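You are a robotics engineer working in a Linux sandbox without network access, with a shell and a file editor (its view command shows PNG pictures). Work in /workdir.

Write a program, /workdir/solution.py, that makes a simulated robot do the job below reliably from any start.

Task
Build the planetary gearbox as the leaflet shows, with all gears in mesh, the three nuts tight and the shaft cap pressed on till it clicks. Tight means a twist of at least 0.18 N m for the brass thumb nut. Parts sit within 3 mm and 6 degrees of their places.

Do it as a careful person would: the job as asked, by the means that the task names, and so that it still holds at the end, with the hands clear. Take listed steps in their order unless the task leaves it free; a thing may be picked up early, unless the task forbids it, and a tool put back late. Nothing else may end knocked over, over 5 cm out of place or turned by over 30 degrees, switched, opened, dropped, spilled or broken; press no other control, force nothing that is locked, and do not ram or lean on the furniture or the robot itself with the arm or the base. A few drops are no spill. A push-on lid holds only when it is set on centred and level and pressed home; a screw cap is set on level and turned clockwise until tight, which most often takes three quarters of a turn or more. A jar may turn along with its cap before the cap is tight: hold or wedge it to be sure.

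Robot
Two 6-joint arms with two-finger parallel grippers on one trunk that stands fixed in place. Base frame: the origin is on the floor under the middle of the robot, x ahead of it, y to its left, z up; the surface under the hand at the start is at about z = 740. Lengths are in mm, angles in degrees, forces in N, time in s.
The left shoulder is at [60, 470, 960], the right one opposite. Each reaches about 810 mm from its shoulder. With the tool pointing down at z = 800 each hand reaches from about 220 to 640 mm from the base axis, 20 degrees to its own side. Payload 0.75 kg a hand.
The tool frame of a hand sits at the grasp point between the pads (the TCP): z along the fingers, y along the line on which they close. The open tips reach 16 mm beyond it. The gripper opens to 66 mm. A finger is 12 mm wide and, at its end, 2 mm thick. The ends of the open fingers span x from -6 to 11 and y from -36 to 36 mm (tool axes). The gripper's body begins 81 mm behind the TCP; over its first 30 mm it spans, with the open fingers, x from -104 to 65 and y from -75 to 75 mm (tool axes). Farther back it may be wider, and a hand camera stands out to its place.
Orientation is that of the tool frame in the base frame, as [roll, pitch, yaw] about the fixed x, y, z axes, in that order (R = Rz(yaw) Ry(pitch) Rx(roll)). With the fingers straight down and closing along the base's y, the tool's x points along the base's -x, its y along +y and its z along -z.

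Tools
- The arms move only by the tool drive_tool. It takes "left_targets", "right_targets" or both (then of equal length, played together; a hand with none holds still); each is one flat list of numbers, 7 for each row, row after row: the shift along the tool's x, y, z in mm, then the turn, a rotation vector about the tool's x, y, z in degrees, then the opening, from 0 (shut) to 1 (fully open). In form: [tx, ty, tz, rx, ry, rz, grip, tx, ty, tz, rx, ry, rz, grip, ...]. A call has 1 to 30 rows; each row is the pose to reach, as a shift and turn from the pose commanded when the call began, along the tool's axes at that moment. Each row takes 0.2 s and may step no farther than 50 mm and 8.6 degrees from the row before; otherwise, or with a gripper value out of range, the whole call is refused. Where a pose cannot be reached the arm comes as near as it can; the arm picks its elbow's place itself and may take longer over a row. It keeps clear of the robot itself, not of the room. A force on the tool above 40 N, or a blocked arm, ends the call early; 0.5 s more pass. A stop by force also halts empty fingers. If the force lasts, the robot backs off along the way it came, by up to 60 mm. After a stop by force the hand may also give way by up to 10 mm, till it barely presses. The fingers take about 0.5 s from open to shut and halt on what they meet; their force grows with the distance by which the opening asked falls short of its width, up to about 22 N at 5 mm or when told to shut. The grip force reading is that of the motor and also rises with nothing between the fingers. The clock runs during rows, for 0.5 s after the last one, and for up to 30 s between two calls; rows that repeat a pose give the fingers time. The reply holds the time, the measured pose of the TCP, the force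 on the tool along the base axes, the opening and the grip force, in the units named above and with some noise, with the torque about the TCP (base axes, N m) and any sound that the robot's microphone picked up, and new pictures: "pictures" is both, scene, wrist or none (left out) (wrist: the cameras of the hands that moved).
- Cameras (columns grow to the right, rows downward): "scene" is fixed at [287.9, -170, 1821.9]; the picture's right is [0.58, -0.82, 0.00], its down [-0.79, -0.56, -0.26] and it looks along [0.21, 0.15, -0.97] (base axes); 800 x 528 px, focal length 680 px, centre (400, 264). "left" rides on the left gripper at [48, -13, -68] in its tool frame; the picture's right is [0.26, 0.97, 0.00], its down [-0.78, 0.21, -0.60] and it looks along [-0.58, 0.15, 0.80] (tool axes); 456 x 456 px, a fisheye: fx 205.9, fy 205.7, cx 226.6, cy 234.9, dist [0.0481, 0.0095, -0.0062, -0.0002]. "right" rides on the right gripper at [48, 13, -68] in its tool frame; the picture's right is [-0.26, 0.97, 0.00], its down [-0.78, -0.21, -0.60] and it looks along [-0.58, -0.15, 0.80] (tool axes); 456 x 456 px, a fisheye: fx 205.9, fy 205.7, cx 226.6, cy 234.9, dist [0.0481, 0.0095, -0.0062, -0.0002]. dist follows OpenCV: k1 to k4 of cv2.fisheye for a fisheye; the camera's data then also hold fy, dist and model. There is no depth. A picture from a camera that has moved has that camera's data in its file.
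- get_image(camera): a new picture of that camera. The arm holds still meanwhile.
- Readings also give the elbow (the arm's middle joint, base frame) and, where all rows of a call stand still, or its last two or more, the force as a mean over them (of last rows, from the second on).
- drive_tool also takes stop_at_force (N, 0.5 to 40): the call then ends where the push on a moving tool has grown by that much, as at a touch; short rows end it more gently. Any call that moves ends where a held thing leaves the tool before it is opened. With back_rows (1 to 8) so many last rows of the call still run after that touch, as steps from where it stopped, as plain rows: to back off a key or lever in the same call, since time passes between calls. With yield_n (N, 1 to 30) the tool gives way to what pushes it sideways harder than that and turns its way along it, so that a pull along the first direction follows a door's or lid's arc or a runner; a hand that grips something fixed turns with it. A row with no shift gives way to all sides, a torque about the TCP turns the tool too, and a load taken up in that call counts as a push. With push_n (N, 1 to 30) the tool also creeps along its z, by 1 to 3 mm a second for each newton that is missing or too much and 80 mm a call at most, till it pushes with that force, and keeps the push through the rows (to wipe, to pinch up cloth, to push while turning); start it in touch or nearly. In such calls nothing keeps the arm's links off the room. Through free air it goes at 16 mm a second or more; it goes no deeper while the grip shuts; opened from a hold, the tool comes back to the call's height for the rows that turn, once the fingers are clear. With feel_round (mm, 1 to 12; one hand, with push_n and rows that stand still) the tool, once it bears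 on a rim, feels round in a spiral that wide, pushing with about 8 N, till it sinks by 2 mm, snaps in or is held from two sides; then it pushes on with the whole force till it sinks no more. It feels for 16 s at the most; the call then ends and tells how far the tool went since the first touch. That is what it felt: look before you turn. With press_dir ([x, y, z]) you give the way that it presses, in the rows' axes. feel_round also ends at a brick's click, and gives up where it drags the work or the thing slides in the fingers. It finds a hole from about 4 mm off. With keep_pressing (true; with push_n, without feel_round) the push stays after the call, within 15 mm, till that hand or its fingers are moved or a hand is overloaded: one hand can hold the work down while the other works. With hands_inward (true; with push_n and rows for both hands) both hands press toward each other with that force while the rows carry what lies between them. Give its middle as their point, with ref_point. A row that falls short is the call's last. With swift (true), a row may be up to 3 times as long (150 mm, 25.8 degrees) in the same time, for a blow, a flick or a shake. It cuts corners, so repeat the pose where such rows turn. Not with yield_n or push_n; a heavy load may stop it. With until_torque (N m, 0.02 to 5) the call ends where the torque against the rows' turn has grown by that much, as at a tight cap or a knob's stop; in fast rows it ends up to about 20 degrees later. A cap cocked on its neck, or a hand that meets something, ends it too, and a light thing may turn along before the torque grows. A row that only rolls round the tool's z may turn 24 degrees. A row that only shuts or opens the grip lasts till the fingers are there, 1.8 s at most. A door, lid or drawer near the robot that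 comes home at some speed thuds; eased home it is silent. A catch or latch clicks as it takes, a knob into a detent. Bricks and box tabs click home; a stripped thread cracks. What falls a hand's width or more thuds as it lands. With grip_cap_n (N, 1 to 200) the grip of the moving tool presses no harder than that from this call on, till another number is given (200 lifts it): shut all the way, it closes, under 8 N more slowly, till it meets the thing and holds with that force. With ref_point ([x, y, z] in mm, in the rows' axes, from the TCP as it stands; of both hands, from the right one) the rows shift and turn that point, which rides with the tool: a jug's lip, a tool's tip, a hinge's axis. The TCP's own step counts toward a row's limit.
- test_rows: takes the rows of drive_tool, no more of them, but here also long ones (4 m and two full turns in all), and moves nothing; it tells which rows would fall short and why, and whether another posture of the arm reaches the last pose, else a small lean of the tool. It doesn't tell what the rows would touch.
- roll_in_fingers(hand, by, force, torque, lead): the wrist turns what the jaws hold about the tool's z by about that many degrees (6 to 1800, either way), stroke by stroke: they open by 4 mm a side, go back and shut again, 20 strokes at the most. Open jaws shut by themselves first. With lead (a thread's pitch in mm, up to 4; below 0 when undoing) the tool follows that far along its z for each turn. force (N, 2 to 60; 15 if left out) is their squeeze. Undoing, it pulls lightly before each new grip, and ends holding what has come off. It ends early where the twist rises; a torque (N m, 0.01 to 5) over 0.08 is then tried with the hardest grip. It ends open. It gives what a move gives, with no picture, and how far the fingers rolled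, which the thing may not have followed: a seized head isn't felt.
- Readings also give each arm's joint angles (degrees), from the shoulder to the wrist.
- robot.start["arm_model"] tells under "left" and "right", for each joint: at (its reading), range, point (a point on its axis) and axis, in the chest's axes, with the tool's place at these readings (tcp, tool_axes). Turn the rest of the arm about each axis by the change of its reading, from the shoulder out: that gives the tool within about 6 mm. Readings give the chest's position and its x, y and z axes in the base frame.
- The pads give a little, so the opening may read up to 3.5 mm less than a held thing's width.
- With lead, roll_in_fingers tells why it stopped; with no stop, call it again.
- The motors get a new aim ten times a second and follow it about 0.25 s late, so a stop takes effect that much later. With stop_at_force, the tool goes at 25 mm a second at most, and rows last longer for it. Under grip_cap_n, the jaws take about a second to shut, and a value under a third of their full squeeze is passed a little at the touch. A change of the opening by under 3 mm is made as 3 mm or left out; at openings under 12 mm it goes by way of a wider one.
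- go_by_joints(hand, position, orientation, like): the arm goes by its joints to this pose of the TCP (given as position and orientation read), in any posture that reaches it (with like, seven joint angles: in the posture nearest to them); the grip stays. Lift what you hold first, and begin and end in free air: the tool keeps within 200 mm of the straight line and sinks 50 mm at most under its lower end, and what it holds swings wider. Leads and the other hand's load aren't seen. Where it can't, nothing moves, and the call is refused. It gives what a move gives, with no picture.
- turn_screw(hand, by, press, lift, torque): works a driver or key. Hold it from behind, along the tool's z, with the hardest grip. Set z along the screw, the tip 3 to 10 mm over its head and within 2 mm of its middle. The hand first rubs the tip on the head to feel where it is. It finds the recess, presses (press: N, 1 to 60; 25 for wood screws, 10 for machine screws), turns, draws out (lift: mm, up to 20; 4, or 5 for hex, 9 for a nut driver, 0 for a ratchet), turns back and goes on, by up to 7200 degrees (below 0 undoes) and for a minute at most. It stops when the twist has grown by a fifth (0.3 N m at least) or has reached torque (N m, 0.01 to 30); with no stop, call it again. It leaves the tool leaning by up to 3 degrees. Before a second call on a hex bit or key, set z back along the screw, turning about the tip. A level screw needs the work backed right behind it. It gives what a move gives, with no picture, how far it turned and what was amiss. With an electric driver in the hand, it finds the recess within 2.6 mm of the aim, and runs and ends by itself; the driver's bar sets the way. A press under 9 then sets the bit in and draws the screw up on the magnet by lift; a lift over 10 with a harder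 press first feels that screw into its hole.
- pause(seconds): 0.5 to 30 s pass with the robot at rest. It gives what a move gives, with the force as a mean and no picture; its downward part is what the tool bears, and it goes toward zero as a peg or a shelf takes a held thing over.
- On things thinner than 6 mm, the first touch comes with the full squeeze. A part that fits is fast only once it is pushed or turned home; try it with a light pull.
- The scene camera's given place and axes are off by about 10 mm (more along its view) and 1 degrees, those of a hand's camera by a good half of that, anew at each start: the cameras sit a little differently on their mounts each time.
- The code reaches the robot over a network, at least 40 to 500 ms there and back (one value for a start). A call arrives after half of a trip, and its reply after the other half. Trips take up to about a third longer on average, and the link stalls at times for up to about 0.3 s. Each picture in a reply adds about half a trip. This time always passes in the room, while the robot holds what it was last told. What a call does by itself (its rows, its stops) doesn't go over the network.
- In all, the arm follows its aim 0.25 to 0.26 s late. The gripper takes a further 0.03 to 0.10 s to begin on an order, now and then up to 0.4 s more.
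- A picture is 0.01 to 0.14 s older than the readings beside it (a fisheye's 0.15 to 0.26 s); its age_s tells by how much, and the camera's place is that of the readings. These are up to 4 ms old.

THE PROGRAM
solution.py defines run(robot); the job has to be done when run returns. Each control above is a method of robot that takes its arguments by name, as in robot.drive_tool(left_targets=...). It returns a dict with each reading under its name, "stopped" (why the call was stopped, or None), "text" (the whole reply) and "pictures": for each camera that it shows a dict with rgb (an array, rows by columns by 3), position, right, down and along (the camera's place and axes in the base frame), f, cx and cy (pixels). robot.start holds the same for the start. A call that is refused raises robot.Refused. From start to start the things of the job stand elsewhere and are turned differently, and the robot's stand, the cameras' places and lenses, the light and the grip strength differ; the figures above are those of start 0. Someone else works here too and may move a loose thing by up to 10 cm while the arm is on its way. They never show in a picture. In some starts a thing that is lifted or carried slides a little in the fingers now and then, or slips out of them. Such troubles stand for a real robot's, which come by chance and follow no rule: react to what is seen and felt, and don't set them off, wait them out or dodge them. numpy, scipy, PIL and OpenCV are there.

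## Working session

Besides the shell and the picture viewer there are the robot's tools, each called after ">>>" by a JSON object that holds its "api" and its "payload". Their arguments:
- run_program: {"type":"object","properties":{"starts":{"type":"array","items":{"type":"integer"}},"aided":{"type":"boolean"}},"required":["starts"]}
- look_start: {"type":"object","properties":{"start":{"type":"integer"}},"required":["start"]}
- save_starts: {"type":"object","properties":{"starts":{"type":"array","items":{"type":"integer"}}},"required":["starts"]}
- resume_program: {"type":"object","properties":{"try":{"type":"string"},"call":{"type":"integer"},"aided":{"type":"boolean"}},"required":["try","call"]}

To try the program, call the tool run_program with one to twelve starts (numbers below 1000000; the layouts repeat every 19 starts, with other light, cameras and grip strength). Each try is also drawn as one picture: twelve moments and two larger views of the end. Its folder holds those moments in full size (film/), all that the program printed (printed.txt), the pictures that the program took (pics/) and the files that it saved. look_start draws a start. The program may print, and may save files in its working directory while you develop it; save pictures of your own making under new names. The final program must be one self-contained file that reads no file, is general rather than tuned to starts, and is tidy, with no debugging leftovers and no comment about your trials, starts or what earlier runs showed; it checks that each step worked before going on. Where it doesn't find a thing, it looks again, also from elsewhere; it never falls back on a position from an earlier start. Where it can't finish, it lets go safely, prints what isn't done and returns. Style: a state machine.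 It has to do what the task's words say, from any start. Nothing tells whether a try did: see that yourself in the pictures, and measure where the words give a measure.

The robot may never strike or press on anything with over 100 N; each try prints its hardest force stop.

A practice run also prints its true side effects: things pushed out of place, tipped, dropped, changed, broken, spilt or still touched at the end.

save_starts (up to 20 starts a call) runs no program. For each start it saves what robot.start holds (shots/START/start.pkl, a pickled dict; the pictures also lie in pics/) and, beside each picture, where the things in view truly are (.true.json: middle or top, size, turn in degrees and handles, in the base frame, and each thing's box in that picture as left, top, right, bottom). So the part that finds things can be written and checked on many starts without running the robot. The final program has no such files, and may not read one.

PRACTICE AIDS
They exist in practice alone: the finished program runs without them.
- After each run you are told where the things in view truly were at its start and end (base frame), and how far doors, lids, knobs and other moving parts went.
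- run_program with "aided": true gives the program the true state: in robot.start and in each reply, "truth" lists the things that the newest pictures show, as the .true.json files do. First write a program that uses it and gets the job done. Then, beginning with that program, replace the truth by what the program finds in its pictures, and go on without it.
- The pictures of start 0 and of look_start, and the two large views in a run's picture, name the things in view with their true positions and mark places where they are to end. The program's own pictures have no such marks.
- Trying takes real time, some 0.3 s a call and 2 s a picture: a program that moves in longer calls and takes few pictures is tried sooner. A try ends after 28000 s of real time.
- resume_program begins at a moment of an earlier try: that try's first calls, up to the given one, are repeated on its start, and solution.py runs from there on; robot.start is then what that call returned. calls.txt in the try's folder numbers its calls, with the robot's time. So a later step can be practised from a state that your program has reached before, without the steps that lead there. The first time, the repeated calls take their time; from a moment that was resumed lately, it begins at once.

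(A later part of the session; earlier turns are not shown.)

```bash
cd /workdir && cat src/b_vision.py
```

```text
# --------------------------------------------------------------------------------------
# Pictures of a hand camera, and fitting the edges of a known shape to them
# --------------------------------------------------------------------------------------
FIELD_OF_VIEW = 62.0
FINGER_BODY = np.array([(-2, 0, 16), (8, 0, 16), (-2, 2, 16), (8, 2, 16), (18, 25, -36), (24, 31, -46),
                        (27, 31, -54), (29, 6, -50), (18, 5, -36), (-27, 6.7, -50), (-27, 28, -50),
                        (-34, 8, -72), (-34, 30, -72), (28, 8, -66), (28, 30, -66)], float)
FINGER_FACES = ConvexHull(FINGER_BODY).equations
BAR = (10.0, -71.3)
HUES = {"light": (0.33, 0.34, 0.33), "teal": (-1.0, 0.5, 0.5), "yellow": (0.5, 0.5, -1.3), "red": (1.0, -1.0, 0.0),
        "blue": (-0.7, -0.3, 1.0), "green": (-0.7, 1.0, -0.3), "white": (0.0, 0.0, 1.0), "steel": (-0.9, 0.0, 1.4)}


class Lens:
    """A fisheye lens."""

    def __init__(self, picture):
        self.focal = np.array([picture["f"], picture["fy"]])
        self.centre = np.array([picture["cx"], picture["cy"]])
        self.dist = picture["dist"]
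        rows, columns = np.indices(picture["rgb"].shape[:2])
        self.field = self.rays(np.dstack([columns, rows])).astype(np.float32)
        self.inside = self.field[..., 2] > np.cos(np.radians(FIELD_OF_VIEW))
        self.inside[:3] = self.inside[-3:] = self.inside[:, :3] = self.inside[:, -3:] = False

    def stretch(self, angle):
        square, k = angle * angle, self.dist
        return 1 + square * (k[0] + square * (k[1] + square * (k[2] + square * k[3])))

    def project(self, points):
        aside = np.hypot(points[..., 0], points[..., 1]) + 1e-9
        angle = np.minimum(np.arctan2(aside, points[..., 2]), 1.7)
        return (angle * self.stretch(angle) / aside)[..., None] * points[..., :2] * self.focal + self.centre

    def rays(self, pixels):
        flat = (pixels - self.centre) / self.focal
        angle = bent = np.linalg.norm(flat, axis=-1, keepdims=True) + 1e-9
        for _ in range(6):
            angle = bent / self.stretch(angle)
        return np.concatenate([np.sin(angle) * flat / bent, np.cos(angle)], -1)


def sample(image, pixels, smooth=True):
    """The image's values at these pixels, which may have any shape."""
    flat = pixels.reshape(-1, 2).astype(np.float32)
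    padded = np.resize(flat, (len(flat) // 1024 + 1, 1024, 2)) if len(flat) else np.zeros((1, 1, 2), np.float32)
    values = cv2.remap(image, padded, None, cv2.INTER_LINEAR if smooth else cv2.INTER_NEAREST)
    return values.reshape(-1, *image.shape[2:])[:len(flat)].reshape(pixels.shape[:-1] + image.shape[2:])


class Shot:
    """A picture with the joints and the opening at that moment, and where its camera was."""

    def __init__(self, rgb, lens, joints, gap):
        self.rgb, self.lens, self.joints, self.gap = rgb.astype(np.float32), lens, joints, gap
        self.camera = self.mount = self.free = None
        self.planes = {}

    def locate(self, camera, mount):
        """Set the camera's pose in the room and on the tool, and mask the fingers."""
        self.camera, self.mount = camera, mount
        rays = self.lens.field @ np.float32(mount[:3, :3].T)
        hidden = np.uint8(~self.lens.inside | (rays[..., 2] * (mount[0, 3] - BAR[0]) < -rays[..., 0] * (BAR[1] - mount[2, 3])))
        for side in (-1, 1):
            body = apply(inverse(mount), (FINGER_BODY + (0, self.gap / 2, 0)) * (1, side, 1))
            along = np.linspace(0, 1, 12)[:, None, None, None]
            pixels = self.lens.project((body[:, None] * along + body[None] * (1 - along)).reshape(-1, 3))
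            cv2.fillConvexPoly(hidden, cv2.convexHull(np.int32(np.round(pixels))), 1)
        self.free = ndimage.distance_transform_edt(hidden == 0).astype(np.float32)

    @property
    def tool(self):
        return self.camera @ inverse(self.mount)

    @property
    def eye(self):
        return self.camera[:3, 3]

    def plane(self, hue):
        if hue not in self.planes:
            self.planes[hue] = self.rgb @ np.float32(HUES[hue])
        return self.planes[hue]

    def tint(self):
        """Log red and blue against green, and a share of log green, less those of the worktop."""
        red, green, blue = np.moveaxis(np.log(self.rgb + 8), -1, 0)
        tint = np.dstack([red - green, blue - green, 0.3 * green])
        worktop = (self.free > 3) & (tint[..., 1] < -0.12) & (abs(tint[..., 0] - 0.15) < 0.17)
        return tint - np.median(tint[worktop] if worktop.any() else tint[self.lens.inside], axis=0)

    def pixels(self, points):
        return self.lens.project((points - self.eye) @ self.camera[:3, :3])

    def sees(self, points, margin=2.0):
        return sample(self.free, self.pixels(np.asarray(points, float))) > margin

    def sees_between_fingers(self, points):
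        """Which points of a held part no finger stands in front of."""
        ends = np.vstack([self.mount[:3, 3], apply(inverse(self.tool), points)])
        seen = sample(np.uint8(self.lens.inside), self.pixels(points), False) > 0
        for side in (-1, 1):
            outside = (ends * (1, side, 1) - (0, self.gap / 2 + 0.3, 0)) @ FINGER_FACES[:, :3].T + FINGER_FACES[:, 3]
            fall = outside[1:] - outside[0]
            crossing = outside[1:] / np.where(abs(fall) < 1e-9, 1e-9, fall)
            seen &= np.where(fall > 0, crossing, 0).max(1).clip(0) >= np.where(fall < 0, crossing, 1).min(1)
        return seen

    def on_level(self, pixels, height):
        """Where the rays through these pixels meet a level plane."""
        rays = self.lens.rays(np.asarray(pixels, float)) @ self.camera[:3, :3].T
        return self.eye + rays * (height - self.eye[2]) / np.minimum(rays[..., 2:], -0.02)


def level_grid(middle, reach, step):
    """Points of a level square; rows run along y, columns along x."""
    line = np.arange(-reach, reach + step / 2, step)
    return np.dstack([*np.meshgrid(line, line), np.zeros((len(line), len(line)))]) + middle


def hidden_by(drums, eye, points):
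    """Which points the upright drums (x, y, low, high, radius) hide from the eye."""
    if not len(drums):
        return np.zeros(len(points), bool)
    drums, way = np.asarray(drums, float), (eye - points)[:, None]
    rise = np.where(abs(way[..., 2]) < 1e-6, 1e-6, way[..., 2])
    ends = [(drums[:, k] + inset - points[:, 2:]) / rise for k, inset in ((2, 0.3), (3, -0.3))]
    first, last = np.maximum(np.minimum(*ends), 0), np.minimum(np.maximum(*ends), 1)
    offset = points[:, None, :2] - drums[:, :2]
    nearest = np.clip(-(offset * way[..., :2]).sum(-1) / ((way[..., :2] ** 2).sum(-1) + 1e-9), first, last)
    apart = np.linalg.norm(offset + nearest[..., None] * way[..., :2], axis=-1)
    return ((first < last) & (apart < drums[:, 4] - 0.3)).any(1)


class Shape:
    """The edges of a thing in its own frame.

    An edge point holds: place (3), direction (3), outward (3), the drop to the lower rim that
    makes the outline on the near side, the step (1: brighter inside, -1: darker, 0: any change)
    and the hue in which it shows.
    """

    def __init__(self):
        self.points = np.zeros((0, 12))
        self.walls, self.solids, self.bulk = [], [], []

    def add(self, places, directions, outward, step, hue="light", drop=0.0):
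        tail = np.tile([drop, step, list(HUES).index(hue)], (len(places), 1))
        self.points = np.vstack([self.points, np.hstack([places, np.broadcast_to(directions, places.shape),
                                                         np.broadcast_to(outward, places.shape), tail])])
        return self

    def rim(self, middle, radius, step, hue="light", drop=0.0, arc=(0, 360), spacing=1.2):
        count = int(np.clip(np.radians(arc[1] - arc[0]) * radius / spacing, 6, 160))
        angles = arc[0] + (arc[1] - arc[0]) * (np.arange(count) + 0.5) / count
        return self.add(middle + radius * toward(angles), toward(angles + 90), toward(angles), step, hue, drop)

    def line(self, start, end, outward, step, hue="light", drop=0.0, spacing=1.5):
        start, end = np.array(start, float), np.array(end, float)
        along = np.linspace(0, 1, max(2, int(length(end - start) / spacing)))[:, None]
        return self.add(start + along * (end - start), unit(end - start), np.array(outward, float), step, hue, drop)

    def wall(self, middle, radius, drop, step, hue="light"):
        """The two straight outlines of an upright drum whose top is at the middle."""
        self.walls.append((np.array(middle, float), radius, drop, step, hue))
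        return self

    def solid(self, middle, radius, drop):
        self.solids.append((middle[0], middle[1], middle[2] - drop, middle[2], radius))
        return self

    def bulge(self, middles, radius):
        """Drums with their tops at these middles, which the gripper has to keep clear of."""
        self.bulk += [(*middle, radius) for middle in np.atleast_2d(middles)]
        return self

    def join(self, other, frame):
        """Add the edges of another shape that is placed in this one's frame."""
        points = other.points.copy()
        points[:, :9] = (points[:, :9].reshape(-1, 3) @ frame[:3, :3].T).reshape(-1, 9)
        points[:, :3] += frame[:3, 3]
        self.points = np.vstack([self.points, points])
        return self

    def seen_from(self, eye):
        """The edge points that show from this place."""
        view = Shape()
        way, drop = eye - self.points[:, :3], self.points[:, 9]
        near = (way * self.points[:, 6:9]).sum(1) > 0
        lower = self.points[(drop > 0) & (near != (way[:, 2] < -drop))]
        lower[:, 2] -= lower[:, 9]
        view.points = np.vstack([self.points[(drop == 0) | (near != (way[:, 2] > 0))], lower])
        for middle, radius, drop, step, hue in self.walls:
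            apart = length((eye - middle)[:2])
            if apart > 3 * radius:
                for side in (-1, 1):
                    outward = toward(heading(eye - middle) + side * np.degrees(np.arccos(radius / apart)))
                    top = middle + radius * outward
                    view.line(top - UP, top - (drop - 1) * UP, outward, step, hue)
        return view.points[~hidden_by(self.solids, eye, view.points[:, :3])]


def edge_profiles(shot, edges, frame, reach):
    """Pixels and normals of the edges, and the steepness of the picture across each of them.

    The frame leads from the edges' own axes to those of the camera.
    """
    places = apply(frame, edges[:, :3])
    pixels = shot.lens.project(places)
    along = unit(shot.lens.project(places + 0.1 * edges[:, 3:6] @ frame[:3, :3].T) - pixels)
    normals = along[:, ::-1] * (1, -1)
    outward = shot.lens.project(places + 0.1 * edges[:, 6:9] @ frame[:3, :3].T) - pixels
    normals = normals * np.where((outward * normals).sum(1) < 0, -1, 1)[:, None]
    across = np.arange(-reach - 3, reach + 3.1, 0.5)
    spots = (pixels[:, None, None] + across[:, None, None] * normals[:, None, None]
             + np.array([-0.7, 0.7])[:, None] * along[:, None, None])

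    def slope(hue, chosen):
        return -2 * ndimage.gaussian_filter1d(sample(shot.plane(hue), spots[chosen]).mean(-1), 1.6, axis=1, order=1)[:, 5:-5]
    slopes = np.zeros((len(edges), len(across) - 10), np.float32)
    for step, index in np.unique(edges[:, 10:], axis=0):
        chosen, hue = (edges[:, 10:] == (step, index)).all(1), list(HUES)[int(index)]
        slopes[chosen] = step * slope(hue, chosen) if step else np.hypot(slope(hue, chosen), slope("light", chosen) / 2)
    return pixels, normals, slopes


def match_edges(shot, edges, frame, reach):
    """For each edge point: the pixel where it truly shows, the normal there, and a weight."""
    pixels, normals, slope = edge_profiles(shot, edges, frame, reach)
    across = (np.arange(slope.shape[1]) - (slope.shape[1] - 1) / 2) / 2
    before, here, after = slope[:, :-2], slope[:, 1:-1], slope[:, 2:]
    merit = np.where((here >= before) & (here > after), here, 0) * np.exp(-(across[1:-1] / reach) ** 2)
    best = np.arange(len(edges)), merit.argmax(1)
    bend = np.minimum(before[best] - 2 * here[best] + after[best], -1e-6)
    shift = across[1:-1][best[1]] + np.clip((before[best] - after[best]) / (4 * bend), -0.3, 0.3)
    weights = np.where(merit[best] > 0, np.clip((here[best] - 1.0) / 8.0, 0, 1), 0)
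    return pixels + shift[:, None] * normals, normals, weights


def edge_equations(shot, edges, frame, reach):
    """Rows that tie a twist of the edges' frame (in its own axes) to how far each edge is off."""
    found, normals, weights = match_edges(shot, edges, frame, reach)
    places = apply(frame, edges[:, :3])
    pixels = shot.lens.project(places)
    slopes = np.stack([((shot.lens.project(places + 0.05 * frame[:3, k]) - pixels) * normals).sum(1) / 0.05
                       for k in range(3)], 1)
    return np.hstack([np.radians(np.cross(edges[:, :3], slopes)), slopes]), ((found - pixels) * normals).sum(1), weights


class Fit:
    """A fitted pose, what the edges tell of its twist, and the share of the edges that matched."""

    def __init__(self, frame, information, share, count):
        self.frame, self.information, self.share, self.count = frame, information, share, count


def own_twist(first, second):
    """The twist from one frame to another in the axes of the first."""
    return twist_between(np.eye(4), inverse(first) @ second)


def fit_edges(views, frame, spread, reaches, expected=None, pivot=np.eye(4)):
    """Move the frame till its edges lie on those of the pictures.

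    views(frame) lists (shot, camera pose, edges); spread says how far each part of the twist may be from the
    expected frame, at a pivot that rides with it; reaches says how many pixels to search, round by round.
    """
    expected = frame if expected is None else expected
    axes, levers = pivot[:3, :3].T, np.radians(np.cross(np.eye(3), pivot[:3, 3])).T
    scaled = np.block([[axes, 0 * axes], [axes @ levers, axes]]) / np.array(spread)[:, None]
    prior = scaled.T @ scaled
    fit = Fit(frame, np.zeros((6, 6)), 0.0, 0)
    for reach in reaches:
        parts = [edge_equations(shot, edges, inverse(camera) @ fit.frame, reach)
                 for shot, camera, edges in views(fit.frame) if len(edges)]
        if not parts:
            return Fit(fit.frame, np.zeros((6, 6)), 0.0, 0)
        rows, misses, weights = (np.concatenate(column) for column in zip(*parts))
        twist, pull = np.zeros(6), prior @ own_twist(fit.frame, expected)
        for width in (reach, reach / 2, max(reach / 4, 0.5), max(reach / 5, 0.4)):
            trusted = weights / (1 + ((misses - rows @ twist) / width) ** 2) ** 2
            information = (rows * trusted[:, None]).T @ rows
            twist = np.linalg.solve(information + prior, rows.T @ (trusted * misses) + pull)
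        matched = (weights > 0.1) & (abs(misses - rows @ twist) < 0.8)
        fit = Fit(fit.frame @ nudged(np.eye(4), twist), information, float(matched.mean()), int(matched.sum()))
    return fit


def edges_in_view(shot, shape, frame, others=()):
    """The edges of a placed shape that neither the fingers nor the other drums hide."""
    edges = shape.seen_from(apply(inverse(frame), shot.eye))
    places = apply(frame, edges[:, :3])
    seen = shot.sees(places, 3.5)
    near = np.linalg.norm(places - shot.tool[:3, 3], axis=1) < 26
    if near.any():
        seen[near] = shot.sees_between_fingers(places[near])
    return edges[seen & ~hidden_by(others, shot.eye, places)]


def fit_shape(shots, shape, frame, spread, reaches=(4, 2.5, 1.5, 1.5), others=(), **options):
    return fit_edges(lambda now: [(shot, shot.camera, edges_in_view(shot, shape, now, others)) for shot in shots],
                     frame, spread, reaches, **options)


def edge_strength(shot, shape, frame, others=()):
    """How well the picture bears out the shape's edges at this very pose."""
    edges = edges_in_view(shot, shape, frame, others)
    if len(edges) < 8:
        return 0.0
    return float(np.clip(edge_profiles(shot, edges, inverse(shot.camera) @ frame, 1)[2].max(1), -8, 12).mean())


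def finger_edges(gap, eye):
    """The edges of both fingers in the tool frame that stand out against the room."""
    shape = Shape()
    for side in (-1, 1):
        def at(x, y, z):
            return x, side * (y + gap / 2), z
        if side * eye[1] < gap / 2 - 6:
            shape.line(at(-3.0, 0.15, 13.4), at(-25.1, 6.33, -46.7), (-1, 0, 0), -1, spacing=2.7)
        shape.line(at(0.2, -0.12, 16), at(5.8, -0.12, 16), (0, 0, 1), -1, spacing=0.9)
        shape.line(at(8.18, 3.16, 13.4), at(16.8, 22.67, -30.8), (0.5, side, 0), -1, spacing=2.0)
    return shape.points


def fit_mount(shots, given):
    """Where the camera truly sits on the tool, from the fingers in pictures with several openings."""
    steps = np.arange(-24, 25, 2.0)
    shifts = np.stack(np.meshgrid(steps, steps, steps), -1).reshape(-1, 3)
    score = np.zeros(len(shifts))
    for shot in shots:
        edges = finger_edges(shot.gap, given[:3, 3])[::3]
        normals = edge_profiles(shot, edges, inverse(given), 1)[1]
        pixels = shot.lens.project((edges[:, :3] - given[:3, 3] - shifts[:, None]) @ given[:3, :3])
        soft = np.log(cv2.GaussianBlur(shot.plane("light"), (0, 0), 2) + 10)
        score += (sample(soft, pixels + 4 * normals) - sample(soft, pixels - 4 * normals)).mean(1)
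    mount = shifted(given, shifts[score.argmax()])

    def views(tool):
        result = []
        for shot in shots:
            edges = finger_edges(shot.gap, (inverse(tool) @ mount)[:3, 3])
            pixels = shot.lens.project(apply(inverse(mount) @ tool, edges[:, :3]))
            result.append((shot, mount, edges[sample(np.uint8(shot.lens.inside), pixels, False) > 0]))
        return result
    fit = fit_edges(views, np.eye(4), (0.7, 0.7, 0.7, 10, 10, 10), (6, 4, 3, 2, 2))
    fit.frame = inverse(fit.frame) @ mount
    return fit
```

```bash
cd /workdir && cat src/c_parts.py src/f_survey.py
```

```text
# --------------------------------------------------------------------------------------
# The kit. The base's frame lies in the middle of the top of its disc, x toward a socket.
# --------------------------------------------------------------------------------------
ORIGIN = np.zeros(3)
DISC_LEVEL = 756.5
BOARD, TABLE = -8.5, -16.5
DISC_RADIUS = 87.1
SOCKET_TOP, POST_TOP, STUD_TOP, LEDGE_TOP, POCKET_TOP = 12.9, 33.2, 53.1, 11.0, 9.3
SOCKETS = 36.0 * toward(np.array([0.0, 120.0, 240.0]))
POSTS = 75.1 * toward(np.array([60.0, 180.0, 300.0]))


def base_shape(outline=True, sockets=(0, 1, 2), pocket=True, ledges=True, posts=True):
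    shape = Shape().bulge(ORIGIN, DISC_RADIUS).bulge(SOCKETS + 15 * UP, 8).bulge(POCKET_TOP * UP, 15)
    shape.bulge(POSTS + POST_TOP * UP, 8).bulge(POSTS + STUD_TOP * UP, 3).bulge(0.83 * POSTS + 15 * UP, 10)
    if outline:
        shape.rim(np.zeros(3), DISC_RADIUS, -1, drop=-BOARD)
    for index, socket in enumerate(SOCKETS + SOCKET_TOP * UP):
        shape.solid(socket, 7.5, SOCKET_TOP)
        if index in sockets:
            shape.rim(socket, 4.1, -1).rim(socket, 7.8, 1, spacing=2.5)
    if pocket:
        shape.rim(POCKET_TOP * UP, 14.6, 1, spacing=3).rim(POCKET_TOP * UP, 11.8, -1, spacing=3)
    for post in POSTS:
        shape.solid(post + POST_TOP * UP, 7.8, POST_TOP).solid(post + STUD_TOP * UP, 3.0, STUD_TOP)
        if posts:
            shape.wall(post + POST_TOP * UP, 7.8, POST_TOP - LEDGE_TOP, -1)
            shape.rim(post + POST_TOP * UP, 7.8, 0, spacing=2).rim(post + STUD_TOP * UP, 2.3, 1, "white")
        if ledges:
            out, aside = unit(post), np.cross(UP, unit(post))
            front = 55.5 * out + LEDGE_TOP * UP
            shape.line(front - 6 * aside, front + 6 * aside, -out, 1)
    return shape


def find_disc(shot, level):
    """The middle of the dark disc as a picture of a roughly known camera shows it, or None."""
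    grid = level_grid(shot.on_level(shot.lens.centre, level), 400, 4.0)
    pixels = shot.pixels(grid)
    valid = np.float32((sample(shot.free, pixels) > 3) & (np.linalg.norm(grid - shot.eye, axis=-1) < 600))
    shade = np.log(sample(cv2.GaussianBlur(shot.plane("light"), (0, 0), 1.0), pixels) + 15) * valid
    offsets = level_grid(np.zeros(3), 128, 4.0)
    apart = np.linalg.norm(offsets, axis=-1)
    sector = (np.arctan2(offsets[..., 1], offsets[..., 0]) % (2 * np.pi) * 8 / (2 * np.pi)).astype(int)

    def mean(area):
        kernel = np.float32(area) / area.sum()
        seen = cv2.filter2D(valid, -1, kernel, borderType=cv2.BORDER_CONSTANT)
        total = cv2.filter2D(shade, -1, kernel, borderType=cv2.BORDER_CONSTANT)
        return np.where(seen > 0.4, total / np.maximum(seen, 0.1), np.nan)
    best = 0.25, None, None
    for scale in (0.88, 1.0, 1.14):
        radius = scale * DISC_RADIUS
        steps = np.array([mean((sector == k) & (apart > radius + 3) & (apart < radius + 22))
                          - mean((sector == k) & (apart < radius - 3) & (apart > radius - 30)) for k in range(8)])
        score = np.sort(np.where(np.isnan(steps), 0.1, steps), axis=0)[:5].mean(0)
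        if score.max() > best[0]:
            best = score.max(), grid[np.unravel_index(score.argmax(), score.shape)], scale
    return None if best[1] is None else shot.eye + (best[1] - shot.eye) / best[2]


def find_base(shot, level):
    """The base's pose in a picture of a roughly known camera, or None."""
    middle = find_disc(shot, level)
    if middle is None:
        return None
    outline, details, angles, fits = base_shape(True, (), False, False, False), base_shape(False), np.arange(-60, 60, 3.0), []
    for tilt in (ORIGIN, *4.5 * toward(np.arange(0.0, 360.0, 60.0))):
        disc = fit_shape([shot], outline, pose(middle, turn(tilt)), (0.3, 0.3, 0.01, 30, 30, 30), (10, 8, 5, 3, 2)).frame
        best = angles[np.argmax([edge_strength(shot, details, spun(disc, angle)) for angle in angles])]
        fits.append(fit_shape([shot], BASE_SHAPE, spun(disc, best), (4, 4, 4, 30, 30, 30), (4, 3, 2.5, 2, 1.5, 1.5)))
        if fits[-1].share > 0.72:
            break
    fit = max(fits, key=lambda fit: fit.count)
    return fit if fit.share > 0.45 and fit.count > 100 else None


def add_teeth(shape, count, flank, hue, inward=False):
    """The flanks (radius, half thickness) of the teeth on a top face; one tooth points along x."""
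    flank = np.array(flank, float)
    for angle in np.arange(count) * 360.0 / count:
        out, aside = toward(angle), toward(angle + 90)
        for side in (-1, 1):
            corners = flank[:, :1] * out + side * flank[:, 1:] * aside
            shape.add((corners[1:] + corners[:-1]) / 2, unit(np.diff(corners, axis=0)), side * aside, 1, hue)
        if not inward:
            gap = toward(angle + 180 / count)
            shape.add(np.array([GEAR_ROOT * gap]), np.cross(UP, gap), gap, 1, hue)
    return shape


GEAR_ROOT = 15.6
GEAR_FLANK = ((16.4, 1.65), (17.6, 1.5), (18.6, 1.15), (19.6, 0.65))
RING_FLANK = ((52.6, 0.7), (54.0, 1.25), (55.4, 1.9))
CRANK_ARM = 40.0


def dowel_shape():
    return Shape().rim(ORIGIN, 3.1, 1, "steel", spacing=0.6).solid(ORIGIN, 4.0, 30).bulge(ORIGIN, 4.0)


def bearing_shape():
    seal = -0.9 * UP
    shape = Shape().rim(seal, 9.5, 1, "blue").rim(seal, 6.0, -1, "blue")
    return shape.rim(seal, 9.5, -1).rim(seal, 6.0, 1).solid(seal, 11.0, 6).bulge(ORIGIN, 11.0)


def planet_shape():
    shape = add_teeth(Shape(), 18, GEAR_FLANK, "teal").rim(ORIGIN, 4.2, -1, "teal")
    return shape.solid(ORIGIN, 17.0, 14).bulge(ORIGIN, 20.0)


def sun_shape():
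    shape = add_teeth(Shape(), 18, GEAR_FLANK, "yellow").solid(ORIGIN, 17.0, 14).solid(31 * UP, 7.0, 31)
    shape.rim(39 * UP, 3.1, 1, "steel", spacing=0.8).solid(39 * UP, 4.0, 8)
    return shape.bulge(ORIGIN, 20.0).bulge(31 * UP, 7.0).bulge(39 * UP, 4.0)


def ring_shape():
    shape = add_teeth(Shape(), 54, RING_FLANK, "red", True).rim(ORIGIN, 64.0, 1, "red", drop=14)
    for middle in 58.2 * toward(np.arange(0.0, 360.0, 7.5)):
        shape.solid(middle, 5.6, 14).bulge(middle, 6.0)
    return shape


def cover_shape():
    shape = Shape().rim(ORIGIN, 7.6, -1, "white")
    for angle in (0.0, 120.0, 240.0):
        out, aside = toward(angle), toward(angle + 90)
        shape.rim(ORIGIN, 17.0, 1, "white", arc=(angle + 34, angle + 86))
        shape.rim(75 * out, 11.0, 1, "white", arc=(angle - 125, angle + 125)).rim(75 * out, 4.3, -1, "white")
        for along, radius in ((0, 17.0), (22, 8.0), (31, 8.0), (40, 8.0), (49, 8.0), (58, 8.0), (75, 11.0)):
            shape.solid(along * out, radius, 10).bulge(along * out, radius)
        for side in (-1, 1):
            shape.line(18 * out + side * 8 * aside, 63 * out + side * 8 * aside, side * aside, 1, "white", spacing=2.5)
    return shape


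def nut_shape():
    shape = Shape().rim(ORIGIN, 13.0, 0, "yellow", drop=8.7).rim(ORIGIN, 3.35, -1, spacing=0.8)
    return shape.solid(ORIGIN, 13.0, 9).bulge(ORIGIN, 13.0)


def crank_shape():
    shape = Shape().rim(ORIGIN, 13.0, 1, "green", drop=8, arc=(35, 325)).bulge(ORIGIN, 13.0)
    for angle in np.arange(0.0, 360.0, 60.0):
        out, aside = toward(angle), toward(angle + 90)
        shape.line(6.1 * out - 2.4 * aside, 6.1 * out + 2.4 * aside, out, -1, "green", spacing=1.1)
    for side in (-1, 1):
        shape.line((15, 7 * side, 0), (31, 7 * side, 0), (0, side, 0), 1, "green", drop=8)
    handle = np.array([CRANK_ARM, 0.0, 26.0])
    shape.rim(handle, 6.9, -1, drop=25).wall(handle, 6.9, 20, -1).solid(handle, 6.9, 26)
    return shape.bulge(handle, 7.0).bulge([(18, 0, 0), (28, 0, 0)], 7.0)


def cap_shape():
    shape = Shape().rim(ORIGIN, 9.2, 1, "red", drop=14, spacing=1.0).wall(ORIGIN, 9.2, 14, 1, "red")
    return shape.rim(-15 * UP, 4.2, -1, spacing=0.8).solid(ORIGIN, 9.2, 15).bulge(ORIGIN, 9.5)


CORNER = np.array([-2.0, 0.0, 16.0])
LEANS = (22, 28, 33, 37, 41, 44, 47, 50)
ALL_ROUND = np.arange(0.0, 360.0, 5.0)


class Hold:
    """The tool's pose in the frame of a part, with the corner of the fingers a little beyond a point of it.

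    wobble is what it costs to seat the part in a hold that lets it pivot.
    """

    def __init__(self, point, azimuth, lean, width, cost=0.0, beyond=1.0, wobble=0.0):
        self.point, self.azimuth, self.lean, self.width = np.array(point, float), azimuth, lean, width
        self.cost, self.wobble = cost, wobble
        axes = tool_axes(azimuth, lean)
        self.tool = pose(self.point + beyond * toward(azimuth) - axes @ CORNER, axes)


def holds(point, width, azimuths=ALL_ROUND, leans=LEANS, cost=lambda azimuth: 0.0, **options):
    return [Hold(point, azimuth, lean, width, cost(azimuth), **options) for azimuth in azimuths for lean in leans]


class Kind:
    """A sort of part: how far it reaches below its frame, and after what turn it looks the same (0: any)."""

    def __init__(self, name, shape, depth, period, ways):
        self.name, self.shape, self.depth, self.period, self.holds = name, shape, depth, period, ways
        self.tools = np.array([hold.tool for hold in ways])
        bulk = np.array(shape.bulk)
        self.radius = float((np.hypot(bulk[:, 0], bulk[:, 1]) + bulk[:, 3]).max())
        self.outline = np.vstack([(x, y, level) + radius * toward(ALL_ROUND[::9])
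                                  for x, y, top, radius in bulk for level in (top, -depth)])


BASE_SHAPE = base_shape()
DOWEL = Kind("dowel", dowel_shape(), 30, 0, holds(-14 * UP, 8))
BEARING = Kind("bearing", bearing_shape(), 7, 0, holds(-2.7 * UP, 22))
SUN = Kind("sun gear", sun_shape(), 22, 20, holds(5 * UP, 14))
PLANET = Kind("planet gear", planet_shape(), 14, 20, holds(-9 * UP, 39.5, cost=lambda azimuth: abs(wrap(azimuth, 20)) / 8))
RING = Kind("ring gear", ring_shape(), 14, 360 / 54, [hold for angle in np.arange(0.5, 54) * 360 / 54
                                                      for hold in holds(58.2 * toward(angle) - 7 * UP, 12, (angle - 90, angle + 90))])
COVER = Kind("cover", cover_shape(), 10, 120, [hold for angle in (0.0, 120.0, 240.0)
                                               for hold in holds(32 * toward(angle) - 6 * UP, 16, (angle, angle + 180))])
NUT = Kind("nut", nut_shape(), 14, 0, holds(-6.5 * UP, 26))
CRANK = Kind("crank", crank_shape(), 8.5, 360, holds(-5.5 * UP, 26, ALL_ROUND[abs(wrap(ALL_ROUND, 180)) < 42])
             + holds((CRANK_ARM, 0, 12), 14, cost=lambda azimuth: 1.5, wobble=28.0))
CAP = Kind("cap", cap_shape(), 15, 0, holds(-6 * UP, 19) + holds(-11 * UP, 19, leans=(75, 90, 105), beyond=4.0))


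class Seat:
    """A place for a part: the height of its frame there, and the rises above that at which it
    meets the rim, has gone in far enough to find its own way, and is let go."""

    def __init__(self, kind, place, top, rim, entered, free, roll=2.5):
        self.kind, self.place, self.top, self.rim, self.entered, self.free, self.roll = kind, place, top, rim, entered, free, roll
        self.period = 60 if kind is CRANK else kind.period


SEATS = ([Seat(DOWEL, socket, 31.8, 12.0, 7.0, 2.0) for socket in SOCKETS]
         + [Seat(BEARING, ORIGIN, 12.0, 4.3, 3.2, 1.8)] + [Seat(BEARING, socket, 20.8, 18.3, 9.0, 3.0) for socket in SOCKETS]
         + [Seat(SUN, ORIGIN, 27.2, 6.0, 3.3, 1.5)] + [Seat(PLANET, socket, 27.0, 14.0, 11.0, 2.5) for socket in SOCKETS]
         + [Seat(RING, ORIGIN, 26.0, 15.0, 6.0, 2.5, 0.6), Seat(COVER, ORIGIN, 43.2, 20.0, 4.5, 1.5, 0.6)]
         + [Seat(NUT, post, 63.3, 3.9, 2.0, 0.2) for post in POSTS]
         + [Seat(CRANK, ORIGIN, 55.0, 19.5, 5.0, 1.5), Seat(CAP, ORIGIN, 73.0, 8.0, 3.5, 0.3)])


class Part:
    def __init__(self, kind, frame):
        self.kind, self.frame, self.seat = kind, frame, None
        self.failed_grips = []

    @property
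    def place(self):
        return self.frame[:3, 3]

    @property
    def middle(self):
        return apply(self.frame, -self.kind.depth / 2 * UP)

    @property
    def drums(self):
        if lean_of(self.frame) < 55:
            return placed_bulk(self.kind.shape, self.frame)
        along = apply(self.frame, np.linspace(-0.25, -0.75, 4)[:, None] * self.kind.depth * UP)
        return np.c_[along + self.kind.radius * UP, np.full(4, self.kind.radius)]


def placed_bulk(shape, frame):
    """The drums (x, y, top, radius) that a placed shape fills."""
    bulk = np.array(shape.bulk)
    middles = apply(frame, bulk[:, :3])
    return np.c_[middles[:, :2], middles[:, 2] + bulk[:, 3] * np.sin(np.radians(lean_of(frame))), bulk[:, 3]]


def placed_solids(shape, frame):
    """The drums (x, y, low, high, radius) with which a placed shape hides what lies behind it."""
    return [(*apply(frame, (x, y, high))[:2], frame[2, 3] + low, frame[2, 3] + high, radius)
            for x, y, low, high, radius in shape.solids]


# --------------------------------------------------------------------------------------
# Finding loose parts by their colours, and measuring them by their edges
# --------------------------------------------------------------------------------------
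class Look:
    """The inner and outer radius of a part's top face, and the run of tints that it takes on, with their spread."""

    def __init__(self, inner, outer, spread, *tints):
        self.inner, self.outer, self.spread = inner, outer, spread
        self.tints = np.float32(np.vstack([np.linspace(first, second, 5) for first, second in zip(tints, tints[1:])]))

    def likeness(self, tints):
        flat = tints.reshape(-1, 3).T
        apart = ((self.tints ** 2).sum(1)[:, None] - 2 * self.tints @ flat).min(0) + (flat ** 2).sum(0)
        return np.exp(-apart / self.spread ** 2).reshape(tints.shape[:-1])


LOOKS = {COVER: Look(9, 17, 0.13, (-0.11, 0.24, 0.01), (-0.11, 0.25, 0.14)),
         RING: Look(54, 63, 0.3, (0.65, 0.2, -0.2), (1.1, 0.2, -0.27)),
         CRANK: Look(7, 13, 0.35, (-0.8, -0.42, 0.06), (-1.5, -0.52, -0.05)),
         SUN: Look(8, 17, 0.22, (0.05, -0.78, 0.03), (0.07, -1.25, 0.0)),
         PLANET: Look(6, 17, 0.3, (-0.6, 0.24, 0.06), (-1.35, 0.25, 0.0)),
         BEARING: Look(5.5, 10, 0.16, (-0.2, 0.47, -0.03), (-0.37, 0.72, -0.15)),
         CAP: Look(0, 8.0, 0.12, (0.27, -0.03, 0.02), (0.48, -0.55, -0.07), (0.48, -0.3, -0.2), (0.36, -0.2, -0.06)),
         NUT: Look(4.5, 12, 0.13, (0.1, -0.55, -0.08), (0.0, -0.35, 0.07), (-0.12, -0.12, 0.16), (-0.13, 0.22, 0.19)),
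         DOWEL: Look(0, 3.5, 0.11, (-0.09, 0.21, -0.08), (-0.11, 0.26, 0.14))}
WORKTOP = Look(0, 0, 0.17, (0.0, 0.0, -0.25), (0.0, 0.0, 0.0), (0.07, -0.05, 0.08), (0.0, 0.03, 0.12))
SEARCH_STEP = 2.0


def mean_in(image, inner, outer):
    """At each point of a search grid, the mean between two radii."""
    apart = np.linalg.norm(level_grid(ORIGIN, SEARCH_STEP * np.ceil(outer / SEARCH_STEP), SEARCH_STEP), axis=-1)
    kernel = np.float32((apart >= inner) & (apart <= outer))
    return cv2.filter2D(image, -1, kernel / kernel.sum(), borderType=cv2.BORDER_CONSTANT)


def room_on(grid, drums):
    """How far each point of a search grid is from the nearest drum."""
    clear = np.ones(grid.shape[:2], np.uint8)
    for x, y, _, radius in drums:
        middle = np.round(((x, y) - grid[0, 0, :2]) / SEARCH_STEP)
        cv2.circle(clear, (int(middle[0]), int(middle[1])), round(radius / SEARCH_STEP), 0, -1)
    return SEARCH_STEP * np.minimum(cv2.distanceTransform(clear, cv2.DIST_L2, 5), 200)


def views_of(grid, shots):
    """For each picture that shows some of a level grid: the picture, that window of the grid, its pixels and their weights."""
    for shot in shots:
        window = tuple(slice(*np.searchsorted(line, (middle - 300, middle + 300)))
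                       for line, middle in ((grid[:, 0, 1], shot.eye[1]), (grid[0, :, 0], shot.eye[0])))
        if grid[window].size:
            pixels = shot.pixels(grid[window])
            nearness = np.exp(-(np.linalg.norm(grid[window] - shot.eye, axis=-1) / 240) ** 3)
            yield shot, window, pixels, np.float32(nearness * (sample(shot.free, pixels) > 3))


def sight(kind, shots, middle, reach, taken):
    """(score, rough frame) of what looks like this kind of part and lies clear of the taken drums, the best first."""
    look = LOOKS[kind]
    grid = level_grid(np.r_[middle[:2], BOARD + kind.depth], reach, SEARCH_STEP)
    total, weights = np.zeros(grid.shape[:2]), np.full(grid.shape[:2], 0.08)
    room = room_on(grid, taken)
    for shot, window, pixels, nearness in views_of(grid, shots):
        seen, tints = np.float32(nearness > 0), sample(shot.tint, pixels)
        likeness = look.likeness(tints)
        strange = np.maximum(1.5 * likeness, (1 - WORKTOP.likeness(tints)) * (room[window] > 0))
        face, face_seen = (mean_in(image, look.inner, look.outer) for image in (likeness * seen, seen))
        around, around_seen = (mean_in(image, look.outer + 7, look.outer + 13) for image in (strange * seen, seen))
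        score = face / (face_seen + 0.05) * np.clip(1 - around / (around_seen + 0.05), 0, 1)
        weight = face_seen ** 3 * cv2.dilate(nearness, np.ones((5, 5)))
        total[window] += weight * (score + cv2.dilate(score, np.ones((5, 5)))) / 2
        weights[window] += weight
    score = cv2.GaussianBlur(total / weights, (0, 0), 1.0)
    if kind is not RING:
        score *= (room > min(look.outer, 6)) * np.clip(room / (look.outer + 12), 0.6, 1)
    found = []
    while len(found) < 8 and score.max() > 0.12:
        place = grid[np.unravel_index(score.argmax(), score.shape)]
        share, frame = rough_frame(kind, shots, place)
        found.append((score.max() * share, frame))
        score[np.linalg.norm(grid - place, axis=-1) < 2 * look.outer + 6] = 0
    return sorted(found, key=lambda pair: -pair[0])


def rough_frame(kind, shots, place):
    """A level frame at the place, turned so that the part's arms lie on its colour, and the share of them that does."""
    if kind.period < 60:
        return 1.0, pose(place)
    bulk = np.array(kind.shape.bulk)
    arms = bulk[(bulk[:, 2] == 0) & bulk[:, :2].any(1), :3]
    frames = [pose(place, about_z(angle)) for angle in np.arange(0.0, kind.period, 3.0)]
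    points = np.array([apply(frame, arms) for frame in frames])
    weights = np.array([shot.sees(points) / length(shot.eye - place) ** 4 for shot in shots]) + 1e-16
    likeness = [LOOKS[kind].likeness(sample(shot.tint, shot.pixels(points))) for shot in shots]
    shares = ndimage.gaussian_filter1d(np.average(likeness, 0, weights).mean(1), 2.0, mode="wrap")
    return shares.max(), frames[shares.argmax()]


def mosaic(shots, grid, values, unseen):
    """At each point of a search grid, the mean of values(picture, pixels) over the pictures that show it."""
    total, weights = np.full(grid.shape[:2], 0.05 * unseen), np.full(grid.shape[:2], 0.05)
    for shot, window, pixels, nearness in views_of(grid, shots):
        weight = cv2.erode(nearness, np.ones((5, 5))) ** 2
        total[window] += weight * values(shot, pixels)
        weights[window] += weight
    return total / weights


def roughness(shot, pixels):
    """How much a picture shows at these pixels of a search grid besides bare worktop."""
    soft = cv2.GaussianBlur(shot.tint, (0, 0), 0.9) * np.float32((2.0, 2.0, 3.3))
    lines = np.linalg.norm(soft - cv2.GaussianBlur(soft, (0, 0), 2.2), axis=-1) / 0.035
    return mean_in(np.clip(np.maximum(sample(lines, pixels), 2 - 3 * WORKTOP.likeness(sample(shot.tint, pixels))), 0, 2), 0, 5)


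def board_edges(shots, grid):
    """Drums along the inside of the board's edges: the first long lines round the base where the tint changes."""
    redness = mosaic(shots, grid, lambda shot, pixels: sample(shot.tint, pixels) @ (1.0, -0.3, 0.0), 0.0)
    middle, ends = len(grid) // 2, []
    for image, reach in ((redness, 150), (redness.T, 60)):
        steps = abs(ndimage.gaussian_filter1d(image[middle - reach:middle + reach], 1.2, axis=1, order=1))
        steps = np.quantile(steps, 0.2, axis=0)
        for side in (-1, 1):
            outward = steps[middle::side]
            ends.append(side * (SEARCH_STEP * np.argmax(outward > 0.45 * outward.max()) - 12))
    corners = grid[middle, middle] + [(ends[i], ends[j], 0) for i, j in ((0, 2), (1, 2), (1, 3), (0, 3), (0, 2))]
    middles = np.vstack([np.linspace(first, second, int(length(second - first) / 10) + 2) for first, second in zip(corners, corners[1:])])
    return np.c_[middles, np.full(len(middles), 15.0)]


def hex_turn(shot, top):
    """By how many teeth the flats of the sun's hexagon are turned from the x of its top's frame, in a picture from above."""
    flats = np.arange(0.0, 360.0, 60.0) + np.array([[0.0], [20.0], [40.0]])
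    outline = toward(flats) + np.linspace(-0.5, 0.5, 7)[:, None, None, None] * toward(flats + 90)
    shifts = level_grid(ORIGIN, 2.1, 0.3).reshape(-1, 1, 1, 1, 3)
    inside, outside = (sample(shot.plane("yellow"), shot.pixels(apply(top, shifts + radius * outline))) for radius in (5.3, 6.5))
    return (inside - outside).mean((1, 3)).max(0).argmax()


RESTING_TILTS = {PLANET: (16,), RING: (7,), BEARING: (18,), NUT: (18, 36), CAP: (28, 90)}


def best_fit(shots, kind, starts, others, tilt=5.0, reaches=(6, 4, 3, 2, 1.5)):
    """The fit from these starting poses that matches the most edges."""
    spread = (0.01, 0.01, 5, 4, 4, 4) if kind is DOWEL else (tilt, tilt, 5, 4, 4, 4)
    return max((fit_shape(shots, kind.shape, frame, spread, reaches, others) for frame in starts), key=lambda fit: fit.count)


def tooth_phases(kind, frame):
    return [spun(frame, angle) for angle in (np.arange(3) * kind.period / 3 if 0 < kind.period < 60 else [0.0])]


def measure(kind, shots, rough, others):
    """A loose part's pose from close views, the last of them from above, however it is tilted."""
    ray = (shots[-1].eye - rough[:3, 3]) / (shots[-1].eye - rough[:3, 3])[2]
    fit = best_fit(shots, kind, [frame for rise in (-7, 0, 6) for frame in tooth_phases(kind, shifted(rough, rise * ray))], others)
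    if fit.share < 0.8 and kind in RESTING_TILTS:
        starts = [frame for tilt in RESTING_TILTS[kind] for axis in toward(np.arange(0.0, 360.0, 60 if tilt < 30 else 30))
                  for rise in (-6, 1) for frame in tooth_phases(kind, pose(
                      rough[:3, 3] + (rise - kind.depth / 3) * ray, turn(tilt * axis) @ rough[:3, :3]) @ pose(kind.depth / 3 * UP))]
        fit = max(fit, best_fit(shots, kind, starts, others), key=lambda fit: fit.count)
    fit = best_fit(shots, kind, tooth_phases(kind, fit.frame), others, reaches=(3, 2, 1.5))
    level = fit_shape(shots, kind.shape, levelled(fit.frame), (0.01, 0.01, 5, 4, 4, 4), (3, 2, 1.5), others)
    return level if lean_of(fit.frame) < 140 / kind.radius and level.count > 0.8 * fit.count else fit
```

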